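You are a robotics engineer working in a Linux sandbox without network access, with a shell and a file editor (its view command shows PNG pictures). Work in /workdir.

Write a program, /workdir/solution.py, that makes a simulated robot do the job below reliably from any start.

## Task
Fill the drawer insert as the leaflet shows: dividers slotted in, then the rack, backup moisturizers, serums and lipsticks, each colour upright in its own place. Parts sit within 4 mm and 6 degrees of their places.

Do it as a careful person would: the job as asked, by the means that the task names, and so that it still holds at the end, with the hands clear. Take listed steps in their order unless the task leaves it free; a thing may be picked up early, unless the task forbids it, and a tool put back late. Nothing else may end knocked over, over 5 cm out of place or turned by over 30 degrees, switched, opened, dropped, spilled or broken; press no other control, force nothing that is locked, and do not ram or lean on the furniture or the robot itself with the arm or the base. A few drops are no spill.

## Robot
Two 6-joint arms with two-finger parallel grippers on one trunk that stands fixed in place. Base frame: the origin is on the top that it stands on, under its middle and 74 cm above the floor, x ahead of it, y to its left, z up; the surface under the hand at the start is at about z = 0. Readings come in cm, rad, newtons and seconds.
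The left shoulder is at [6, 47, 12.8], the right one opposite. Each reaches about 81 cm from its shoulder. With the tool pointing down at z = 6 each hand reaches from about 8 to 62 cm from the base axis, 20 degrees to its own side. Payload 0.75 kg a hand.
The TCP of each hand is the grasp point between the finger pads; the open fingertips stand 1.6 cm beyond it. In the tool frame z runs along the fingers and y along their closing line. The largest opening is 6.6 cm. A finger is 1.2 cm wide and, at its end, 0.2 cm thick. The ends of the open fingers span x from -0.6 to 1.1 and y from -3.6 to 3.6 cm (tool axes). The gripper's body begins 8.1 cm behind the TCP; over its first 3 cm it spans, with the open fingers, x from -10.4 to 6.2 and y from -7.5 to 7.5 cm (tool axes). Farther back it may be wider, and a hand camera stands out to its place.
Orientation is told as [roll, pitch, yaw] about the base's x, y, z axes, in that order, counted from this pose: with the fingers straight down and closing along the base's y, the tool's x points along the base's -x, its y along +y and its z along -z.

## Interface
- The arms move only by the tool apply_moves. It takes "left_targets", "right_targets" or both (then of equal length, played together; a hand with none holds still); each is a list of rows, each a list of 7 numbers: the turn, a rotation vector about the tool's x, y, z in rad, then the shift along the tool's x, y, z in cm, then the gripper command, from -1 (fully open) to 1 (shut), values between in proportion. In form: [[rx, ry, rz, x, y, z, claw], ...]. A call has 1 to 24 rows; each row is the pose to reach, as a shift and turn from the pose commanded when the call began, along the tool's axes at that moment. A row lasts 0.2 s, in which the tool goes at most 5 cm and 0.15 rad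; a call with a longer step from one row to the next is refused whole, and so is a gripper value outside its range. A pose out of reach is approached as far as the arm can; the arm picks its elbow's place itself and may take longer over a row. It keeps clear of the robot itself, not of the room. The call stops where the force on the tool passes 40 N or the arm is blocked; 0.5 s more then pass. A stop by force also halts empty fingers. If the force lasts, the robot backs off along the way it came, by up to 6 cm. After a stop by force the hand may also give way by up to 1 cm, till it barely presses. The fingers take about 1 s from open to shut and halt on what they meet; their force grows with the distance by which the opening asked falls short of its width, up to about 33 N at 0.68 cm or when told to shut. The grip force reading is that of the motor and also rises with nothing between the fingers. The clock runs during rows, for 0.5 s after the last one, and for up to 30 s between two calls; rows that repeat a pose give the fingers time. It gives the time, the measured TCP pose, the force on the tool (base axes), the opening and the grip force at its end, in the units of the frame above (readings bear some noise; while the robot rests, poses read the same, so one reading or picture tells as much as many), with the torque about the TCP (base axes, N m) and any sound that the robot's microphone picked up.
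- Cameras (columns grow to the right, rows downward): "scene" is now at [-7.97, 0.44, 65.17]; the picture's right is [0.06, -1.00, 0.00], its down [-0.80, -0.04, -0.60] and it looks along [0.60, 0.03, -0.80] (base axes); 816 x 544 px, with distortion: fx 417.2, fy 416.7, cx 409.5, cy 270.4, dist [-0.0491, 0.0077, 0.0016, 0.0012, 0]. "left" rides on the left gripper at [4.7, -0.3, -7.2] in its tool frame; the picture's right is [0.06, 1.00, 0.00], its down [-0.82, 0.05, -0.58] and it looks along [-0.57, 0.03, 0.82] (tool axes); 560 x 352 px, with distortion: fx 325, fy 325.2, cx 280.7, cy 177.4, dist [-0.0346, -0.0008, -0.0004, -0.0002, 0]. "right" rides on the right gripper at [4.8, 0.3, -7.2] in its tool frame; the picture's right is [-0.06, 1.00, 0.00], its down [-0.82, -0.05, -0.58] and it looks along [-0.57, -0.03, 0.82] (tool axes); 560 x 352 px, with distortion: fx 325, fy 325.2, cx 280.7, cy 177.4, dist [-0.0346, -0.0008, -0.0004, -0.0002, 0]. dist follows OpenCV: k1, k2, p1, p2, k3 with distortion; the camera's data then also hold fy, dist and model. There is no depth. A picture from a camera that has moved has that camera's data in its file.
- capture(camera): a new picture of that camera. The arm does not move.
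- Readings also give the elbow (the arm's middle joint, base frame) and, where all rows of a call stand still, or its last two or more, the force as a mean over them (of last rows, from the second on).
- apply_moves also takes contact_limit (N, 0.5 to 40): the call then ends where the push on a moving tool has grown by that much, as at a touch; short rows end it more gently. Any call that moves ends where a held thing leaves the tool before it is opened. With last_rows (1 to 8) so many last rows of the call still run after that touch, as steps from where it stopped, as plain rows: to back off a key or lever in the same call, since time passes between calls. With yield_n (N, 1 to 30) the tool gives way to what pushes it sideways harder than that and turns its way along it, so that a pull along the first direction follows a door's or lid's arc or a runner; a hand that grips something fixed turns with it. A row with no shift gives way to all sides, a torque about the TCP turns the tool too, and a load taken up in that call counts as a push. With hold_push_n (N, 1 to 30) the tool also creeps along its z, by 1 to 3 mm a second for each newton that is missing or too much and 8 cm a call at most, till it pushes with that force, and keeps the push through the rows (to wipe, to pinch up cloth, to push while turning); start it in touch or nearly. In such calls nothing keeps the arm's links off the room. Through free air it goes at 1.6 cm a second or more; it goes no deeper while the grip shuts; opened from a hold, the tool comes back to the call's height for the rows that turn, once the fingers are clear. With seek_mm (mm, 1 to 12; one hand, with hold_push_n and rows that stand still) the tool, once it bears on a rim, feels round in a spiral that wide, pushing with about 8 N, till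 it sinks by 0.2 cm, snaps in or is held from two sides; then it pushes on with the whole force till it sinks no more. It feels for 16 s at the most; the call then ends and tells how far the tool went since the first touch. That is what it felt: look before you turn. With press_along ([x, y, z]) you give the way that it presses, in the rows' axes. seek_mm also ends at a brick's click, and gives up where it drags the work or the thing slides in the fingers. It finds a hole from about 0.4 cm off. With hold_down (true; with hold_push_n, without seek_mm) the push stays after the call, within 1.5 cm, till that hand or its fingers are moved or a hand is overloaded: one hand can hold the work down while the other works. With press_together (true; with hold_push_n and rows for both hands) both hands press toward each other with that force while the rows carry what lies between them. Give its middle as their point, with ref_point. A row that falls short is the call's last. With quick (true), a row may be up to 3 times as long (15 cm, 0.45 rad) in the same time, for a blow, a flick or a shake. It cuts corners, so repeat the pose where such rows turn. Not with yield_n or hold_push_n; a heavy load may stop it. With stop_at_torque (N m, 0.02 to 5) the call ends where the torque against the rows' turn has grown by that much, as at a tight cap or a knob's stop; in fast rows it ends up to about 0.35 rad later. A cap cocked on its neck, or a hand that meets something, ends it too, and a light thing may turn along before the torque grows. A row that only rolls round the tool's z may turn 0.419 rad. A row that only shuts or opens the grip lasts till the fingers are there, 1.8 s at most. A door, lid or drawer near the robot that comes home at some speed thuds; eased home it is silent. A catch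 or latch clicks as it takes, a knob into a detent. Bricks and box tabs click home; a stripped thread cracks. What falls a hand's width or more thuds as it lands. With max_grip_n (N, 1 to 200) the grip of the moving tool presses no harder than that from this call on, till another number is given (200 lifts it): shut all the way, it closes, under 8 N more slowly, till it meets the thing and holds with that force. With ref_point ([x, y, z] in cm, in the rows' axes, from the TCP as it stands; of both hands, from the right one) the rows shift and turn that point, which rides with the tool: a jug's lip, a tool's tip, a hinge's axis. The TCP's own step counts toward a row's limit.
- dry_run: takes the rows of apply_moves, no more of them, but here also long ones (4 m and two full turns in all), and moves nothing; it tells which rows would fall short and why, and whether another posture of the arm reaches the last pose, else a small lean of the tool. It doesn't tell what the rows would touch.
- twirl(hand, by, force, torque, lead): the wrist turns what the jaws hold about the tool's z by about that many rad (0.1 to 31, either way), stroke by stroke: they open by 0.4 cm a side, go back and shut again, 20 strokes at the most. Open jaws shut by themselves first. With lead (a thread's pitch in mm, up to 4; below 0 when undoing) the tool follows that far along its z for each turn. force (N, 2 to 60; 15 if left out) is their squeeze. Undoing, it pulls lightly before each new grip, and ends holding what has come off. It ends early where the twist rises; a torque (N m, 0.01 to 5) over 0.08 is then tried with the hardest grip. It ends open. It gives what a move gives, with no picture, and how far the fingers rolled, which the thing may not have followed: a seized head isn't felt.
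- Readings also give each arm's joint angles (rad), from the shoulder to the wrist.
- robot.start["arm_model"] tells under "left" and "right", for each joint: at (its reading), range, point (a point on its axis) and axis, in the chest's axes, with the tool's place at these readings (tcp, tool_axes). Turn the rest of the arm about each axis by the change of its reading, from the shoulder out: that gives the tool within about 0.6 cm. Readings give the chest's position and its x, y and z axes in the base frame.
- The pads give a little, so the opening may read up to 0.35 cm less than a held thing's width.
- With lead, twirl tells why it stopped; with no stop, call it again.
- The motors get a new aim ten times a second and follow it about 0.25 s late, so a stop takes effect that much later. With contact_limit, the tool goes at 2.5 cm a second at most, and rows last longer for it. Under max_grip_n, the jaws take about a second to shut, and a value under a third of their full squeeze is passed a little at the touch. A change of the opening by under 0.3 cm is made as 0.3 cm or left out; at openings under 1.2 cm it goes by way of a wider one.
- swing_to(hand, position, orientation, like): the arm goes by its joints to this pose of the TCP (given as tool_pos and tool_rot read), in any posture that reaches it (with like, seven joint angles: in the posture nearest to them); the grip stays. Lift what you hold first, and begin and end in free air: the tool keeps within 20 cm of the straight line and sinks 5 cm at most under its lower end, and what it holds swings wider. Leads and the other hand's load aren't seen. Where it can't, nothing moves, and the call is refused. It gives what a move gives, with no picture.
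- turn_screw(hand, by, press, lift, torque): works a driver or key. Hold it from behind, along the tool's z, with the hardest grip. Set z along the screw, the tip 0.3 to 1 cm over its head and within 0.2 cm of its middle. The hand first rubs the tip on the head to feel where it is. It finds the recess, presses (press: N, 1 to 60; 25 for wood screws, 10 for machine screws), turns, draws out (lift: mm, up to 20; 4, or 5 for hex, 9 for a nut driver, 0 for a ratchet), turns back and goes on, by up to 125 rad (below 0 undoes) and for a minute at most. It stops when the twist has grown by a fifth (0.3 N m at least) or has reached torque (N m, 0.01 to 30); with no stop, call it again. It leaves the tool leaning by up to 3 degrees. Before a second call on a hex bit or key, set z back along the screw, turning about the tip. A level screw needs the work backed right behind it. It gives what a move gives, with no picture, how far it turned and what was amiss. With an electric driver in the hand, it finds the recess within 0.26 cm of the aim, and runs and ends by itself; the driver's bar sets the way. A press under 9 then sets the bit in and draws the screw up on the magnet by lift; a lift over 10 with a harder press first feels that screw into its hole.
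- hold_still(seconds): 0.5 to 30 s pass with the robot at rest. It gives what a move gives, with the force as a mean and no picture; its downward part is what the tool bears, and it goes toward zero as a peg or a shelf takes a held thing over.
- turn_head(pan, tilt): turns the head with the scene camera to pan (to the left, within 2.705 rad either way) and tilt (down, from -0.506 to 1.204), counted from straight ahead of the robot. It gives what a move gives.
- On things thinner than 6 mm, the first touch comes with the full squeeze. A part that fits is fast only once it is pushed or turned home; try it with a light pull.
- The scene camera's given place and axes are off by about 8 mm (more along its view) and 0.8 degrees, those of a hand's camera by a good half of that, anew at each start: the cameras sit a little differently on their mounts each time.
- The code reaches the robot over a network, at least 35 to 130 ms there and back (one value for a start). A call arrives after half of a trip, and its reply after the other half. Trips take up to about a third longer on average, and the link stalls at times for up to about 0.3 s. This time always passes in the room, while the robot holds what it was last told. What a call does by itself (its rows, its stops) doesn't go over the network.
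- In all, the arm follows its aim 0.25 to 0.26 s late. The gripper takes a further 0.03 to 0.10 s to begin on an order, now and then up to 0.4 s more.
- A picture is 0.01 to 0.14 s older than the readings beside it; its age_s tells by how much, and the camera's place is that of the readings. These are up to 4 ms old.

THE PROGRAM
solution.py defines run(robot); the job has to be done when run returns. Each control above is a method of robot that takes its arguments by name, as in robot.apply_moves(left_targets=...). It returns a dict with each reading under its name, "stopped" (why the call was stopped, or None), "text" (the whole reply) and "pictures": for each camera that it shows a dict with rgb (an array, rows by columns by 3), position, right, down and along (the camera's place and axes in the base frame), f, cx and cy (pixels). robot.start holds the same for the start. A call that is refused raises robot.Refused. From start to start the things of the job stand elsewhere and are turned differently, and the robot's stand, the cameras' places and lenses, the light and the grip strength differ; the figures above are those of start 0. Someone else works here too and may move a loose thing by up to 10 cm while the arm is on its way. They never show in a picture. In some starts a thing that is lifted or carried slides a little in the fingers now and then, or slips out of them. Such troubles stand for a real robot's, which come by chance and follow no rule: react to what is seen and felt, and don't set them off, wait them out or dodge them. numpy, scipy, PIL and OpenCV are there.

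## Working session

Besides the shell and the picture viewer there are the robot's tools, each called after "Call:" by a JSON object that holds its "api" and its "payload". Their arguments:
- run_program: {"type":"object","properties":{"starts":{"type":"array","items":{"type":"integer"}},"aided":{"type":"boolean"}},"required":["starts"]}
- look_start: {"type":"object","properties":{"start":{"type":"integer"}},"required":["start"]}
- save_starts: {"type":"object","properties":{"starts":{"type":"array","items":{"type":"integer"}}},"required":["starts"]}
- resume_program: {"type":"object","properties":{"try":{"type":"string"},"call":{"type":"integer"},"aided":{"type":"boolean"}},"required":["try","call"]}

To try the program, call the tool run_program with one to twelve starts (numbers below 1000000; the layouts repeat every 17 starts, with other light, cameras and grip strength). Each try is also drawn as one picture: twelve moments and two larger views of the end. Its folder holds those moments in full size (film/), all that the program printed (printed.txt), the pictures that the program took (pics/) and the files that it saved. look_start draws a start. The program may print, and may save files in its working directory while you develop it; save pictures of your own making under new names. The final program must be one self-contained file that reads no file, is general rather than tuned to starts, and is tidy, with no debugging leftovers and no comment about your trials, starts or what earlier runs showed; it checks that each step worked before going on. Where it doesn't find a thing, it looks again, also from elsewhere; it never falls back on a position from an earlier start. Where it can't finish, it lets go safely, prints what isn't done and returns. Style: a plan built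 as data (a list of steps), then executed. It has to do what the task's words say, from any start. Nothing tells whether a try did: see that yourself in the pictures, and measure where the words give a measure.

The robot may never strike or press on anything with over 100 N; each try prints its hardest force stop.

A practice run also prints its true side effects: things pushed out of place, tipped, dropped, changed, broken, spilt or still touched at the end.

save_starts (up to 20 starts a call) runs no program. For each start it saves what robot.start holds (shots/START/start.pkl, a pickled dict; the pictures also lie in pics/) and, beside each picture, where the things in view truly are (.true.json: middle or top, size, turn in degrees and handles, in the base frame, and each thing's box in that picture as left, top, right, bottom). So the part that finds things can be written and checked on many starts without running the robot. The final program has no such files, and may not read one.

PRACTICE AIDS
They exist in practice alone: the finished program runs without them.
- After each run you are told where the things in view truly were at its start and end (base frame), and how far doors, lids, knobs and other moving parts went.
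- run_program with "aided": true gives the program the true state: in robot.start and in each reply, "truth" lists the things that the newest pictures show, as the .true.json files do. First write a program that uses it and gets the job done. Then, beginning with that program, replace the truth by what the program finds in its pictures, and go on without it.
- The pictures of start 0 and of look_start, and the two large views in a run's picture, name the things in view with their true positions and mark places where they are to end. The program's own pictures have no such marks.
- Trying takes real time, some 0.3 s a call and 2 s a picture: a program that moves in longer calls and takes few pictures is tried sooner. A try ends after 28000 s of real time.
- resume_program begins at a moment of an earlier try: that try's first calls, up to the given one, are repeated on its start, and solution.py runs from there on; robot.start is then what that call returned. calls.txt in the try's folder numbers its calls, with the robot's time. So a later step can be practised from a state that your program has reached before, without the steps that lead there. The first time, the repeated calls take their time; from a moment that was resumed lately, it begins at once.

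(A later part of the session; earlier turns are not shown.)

View /workdir/v/a.png

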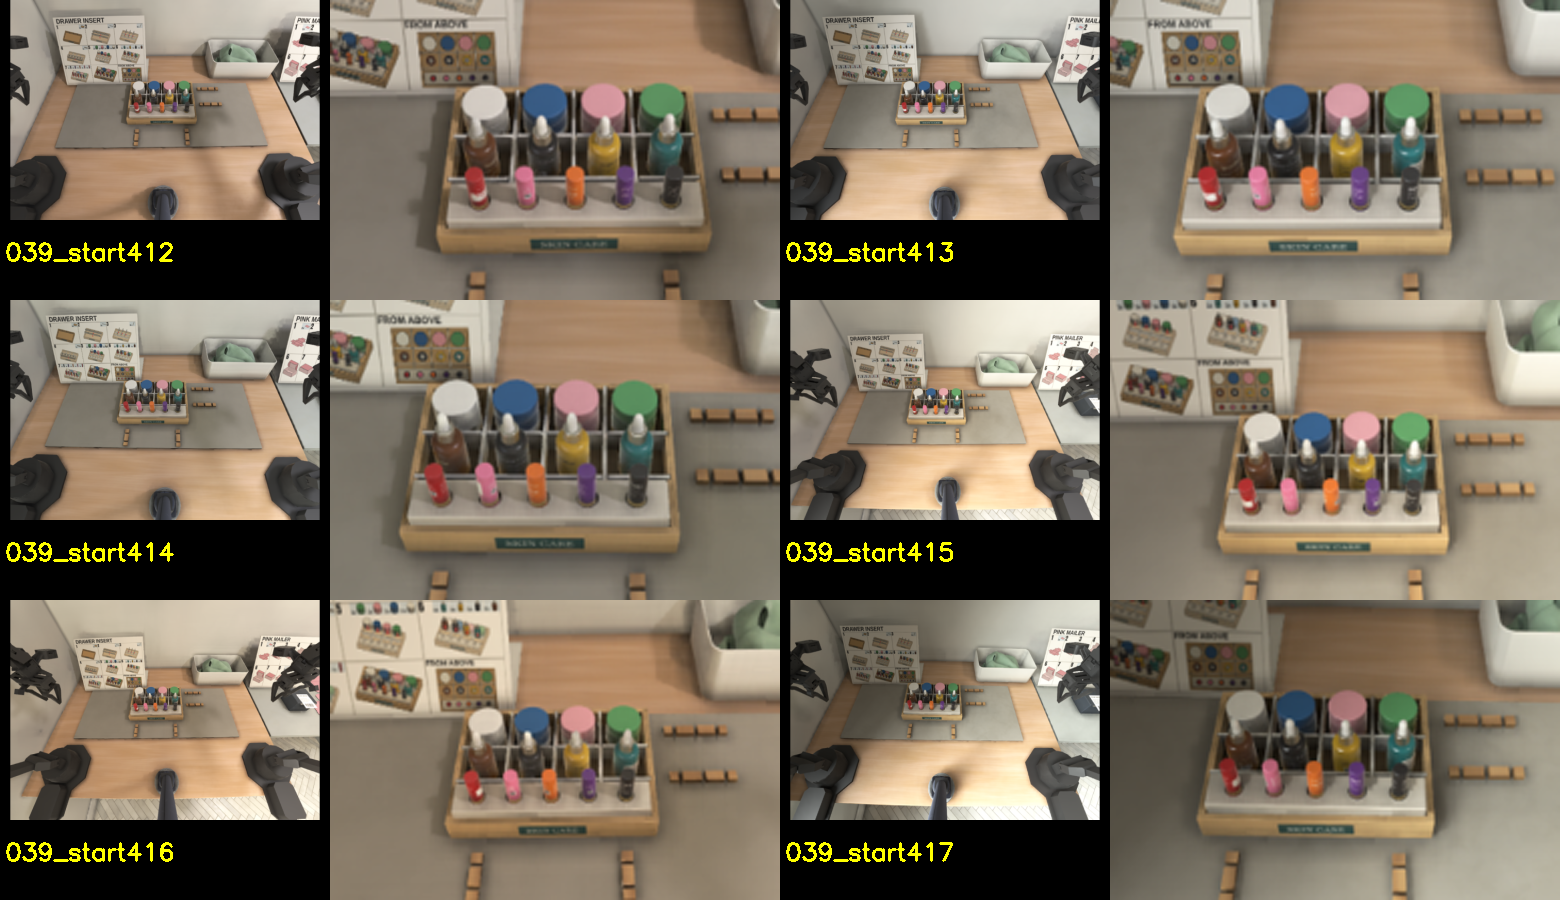

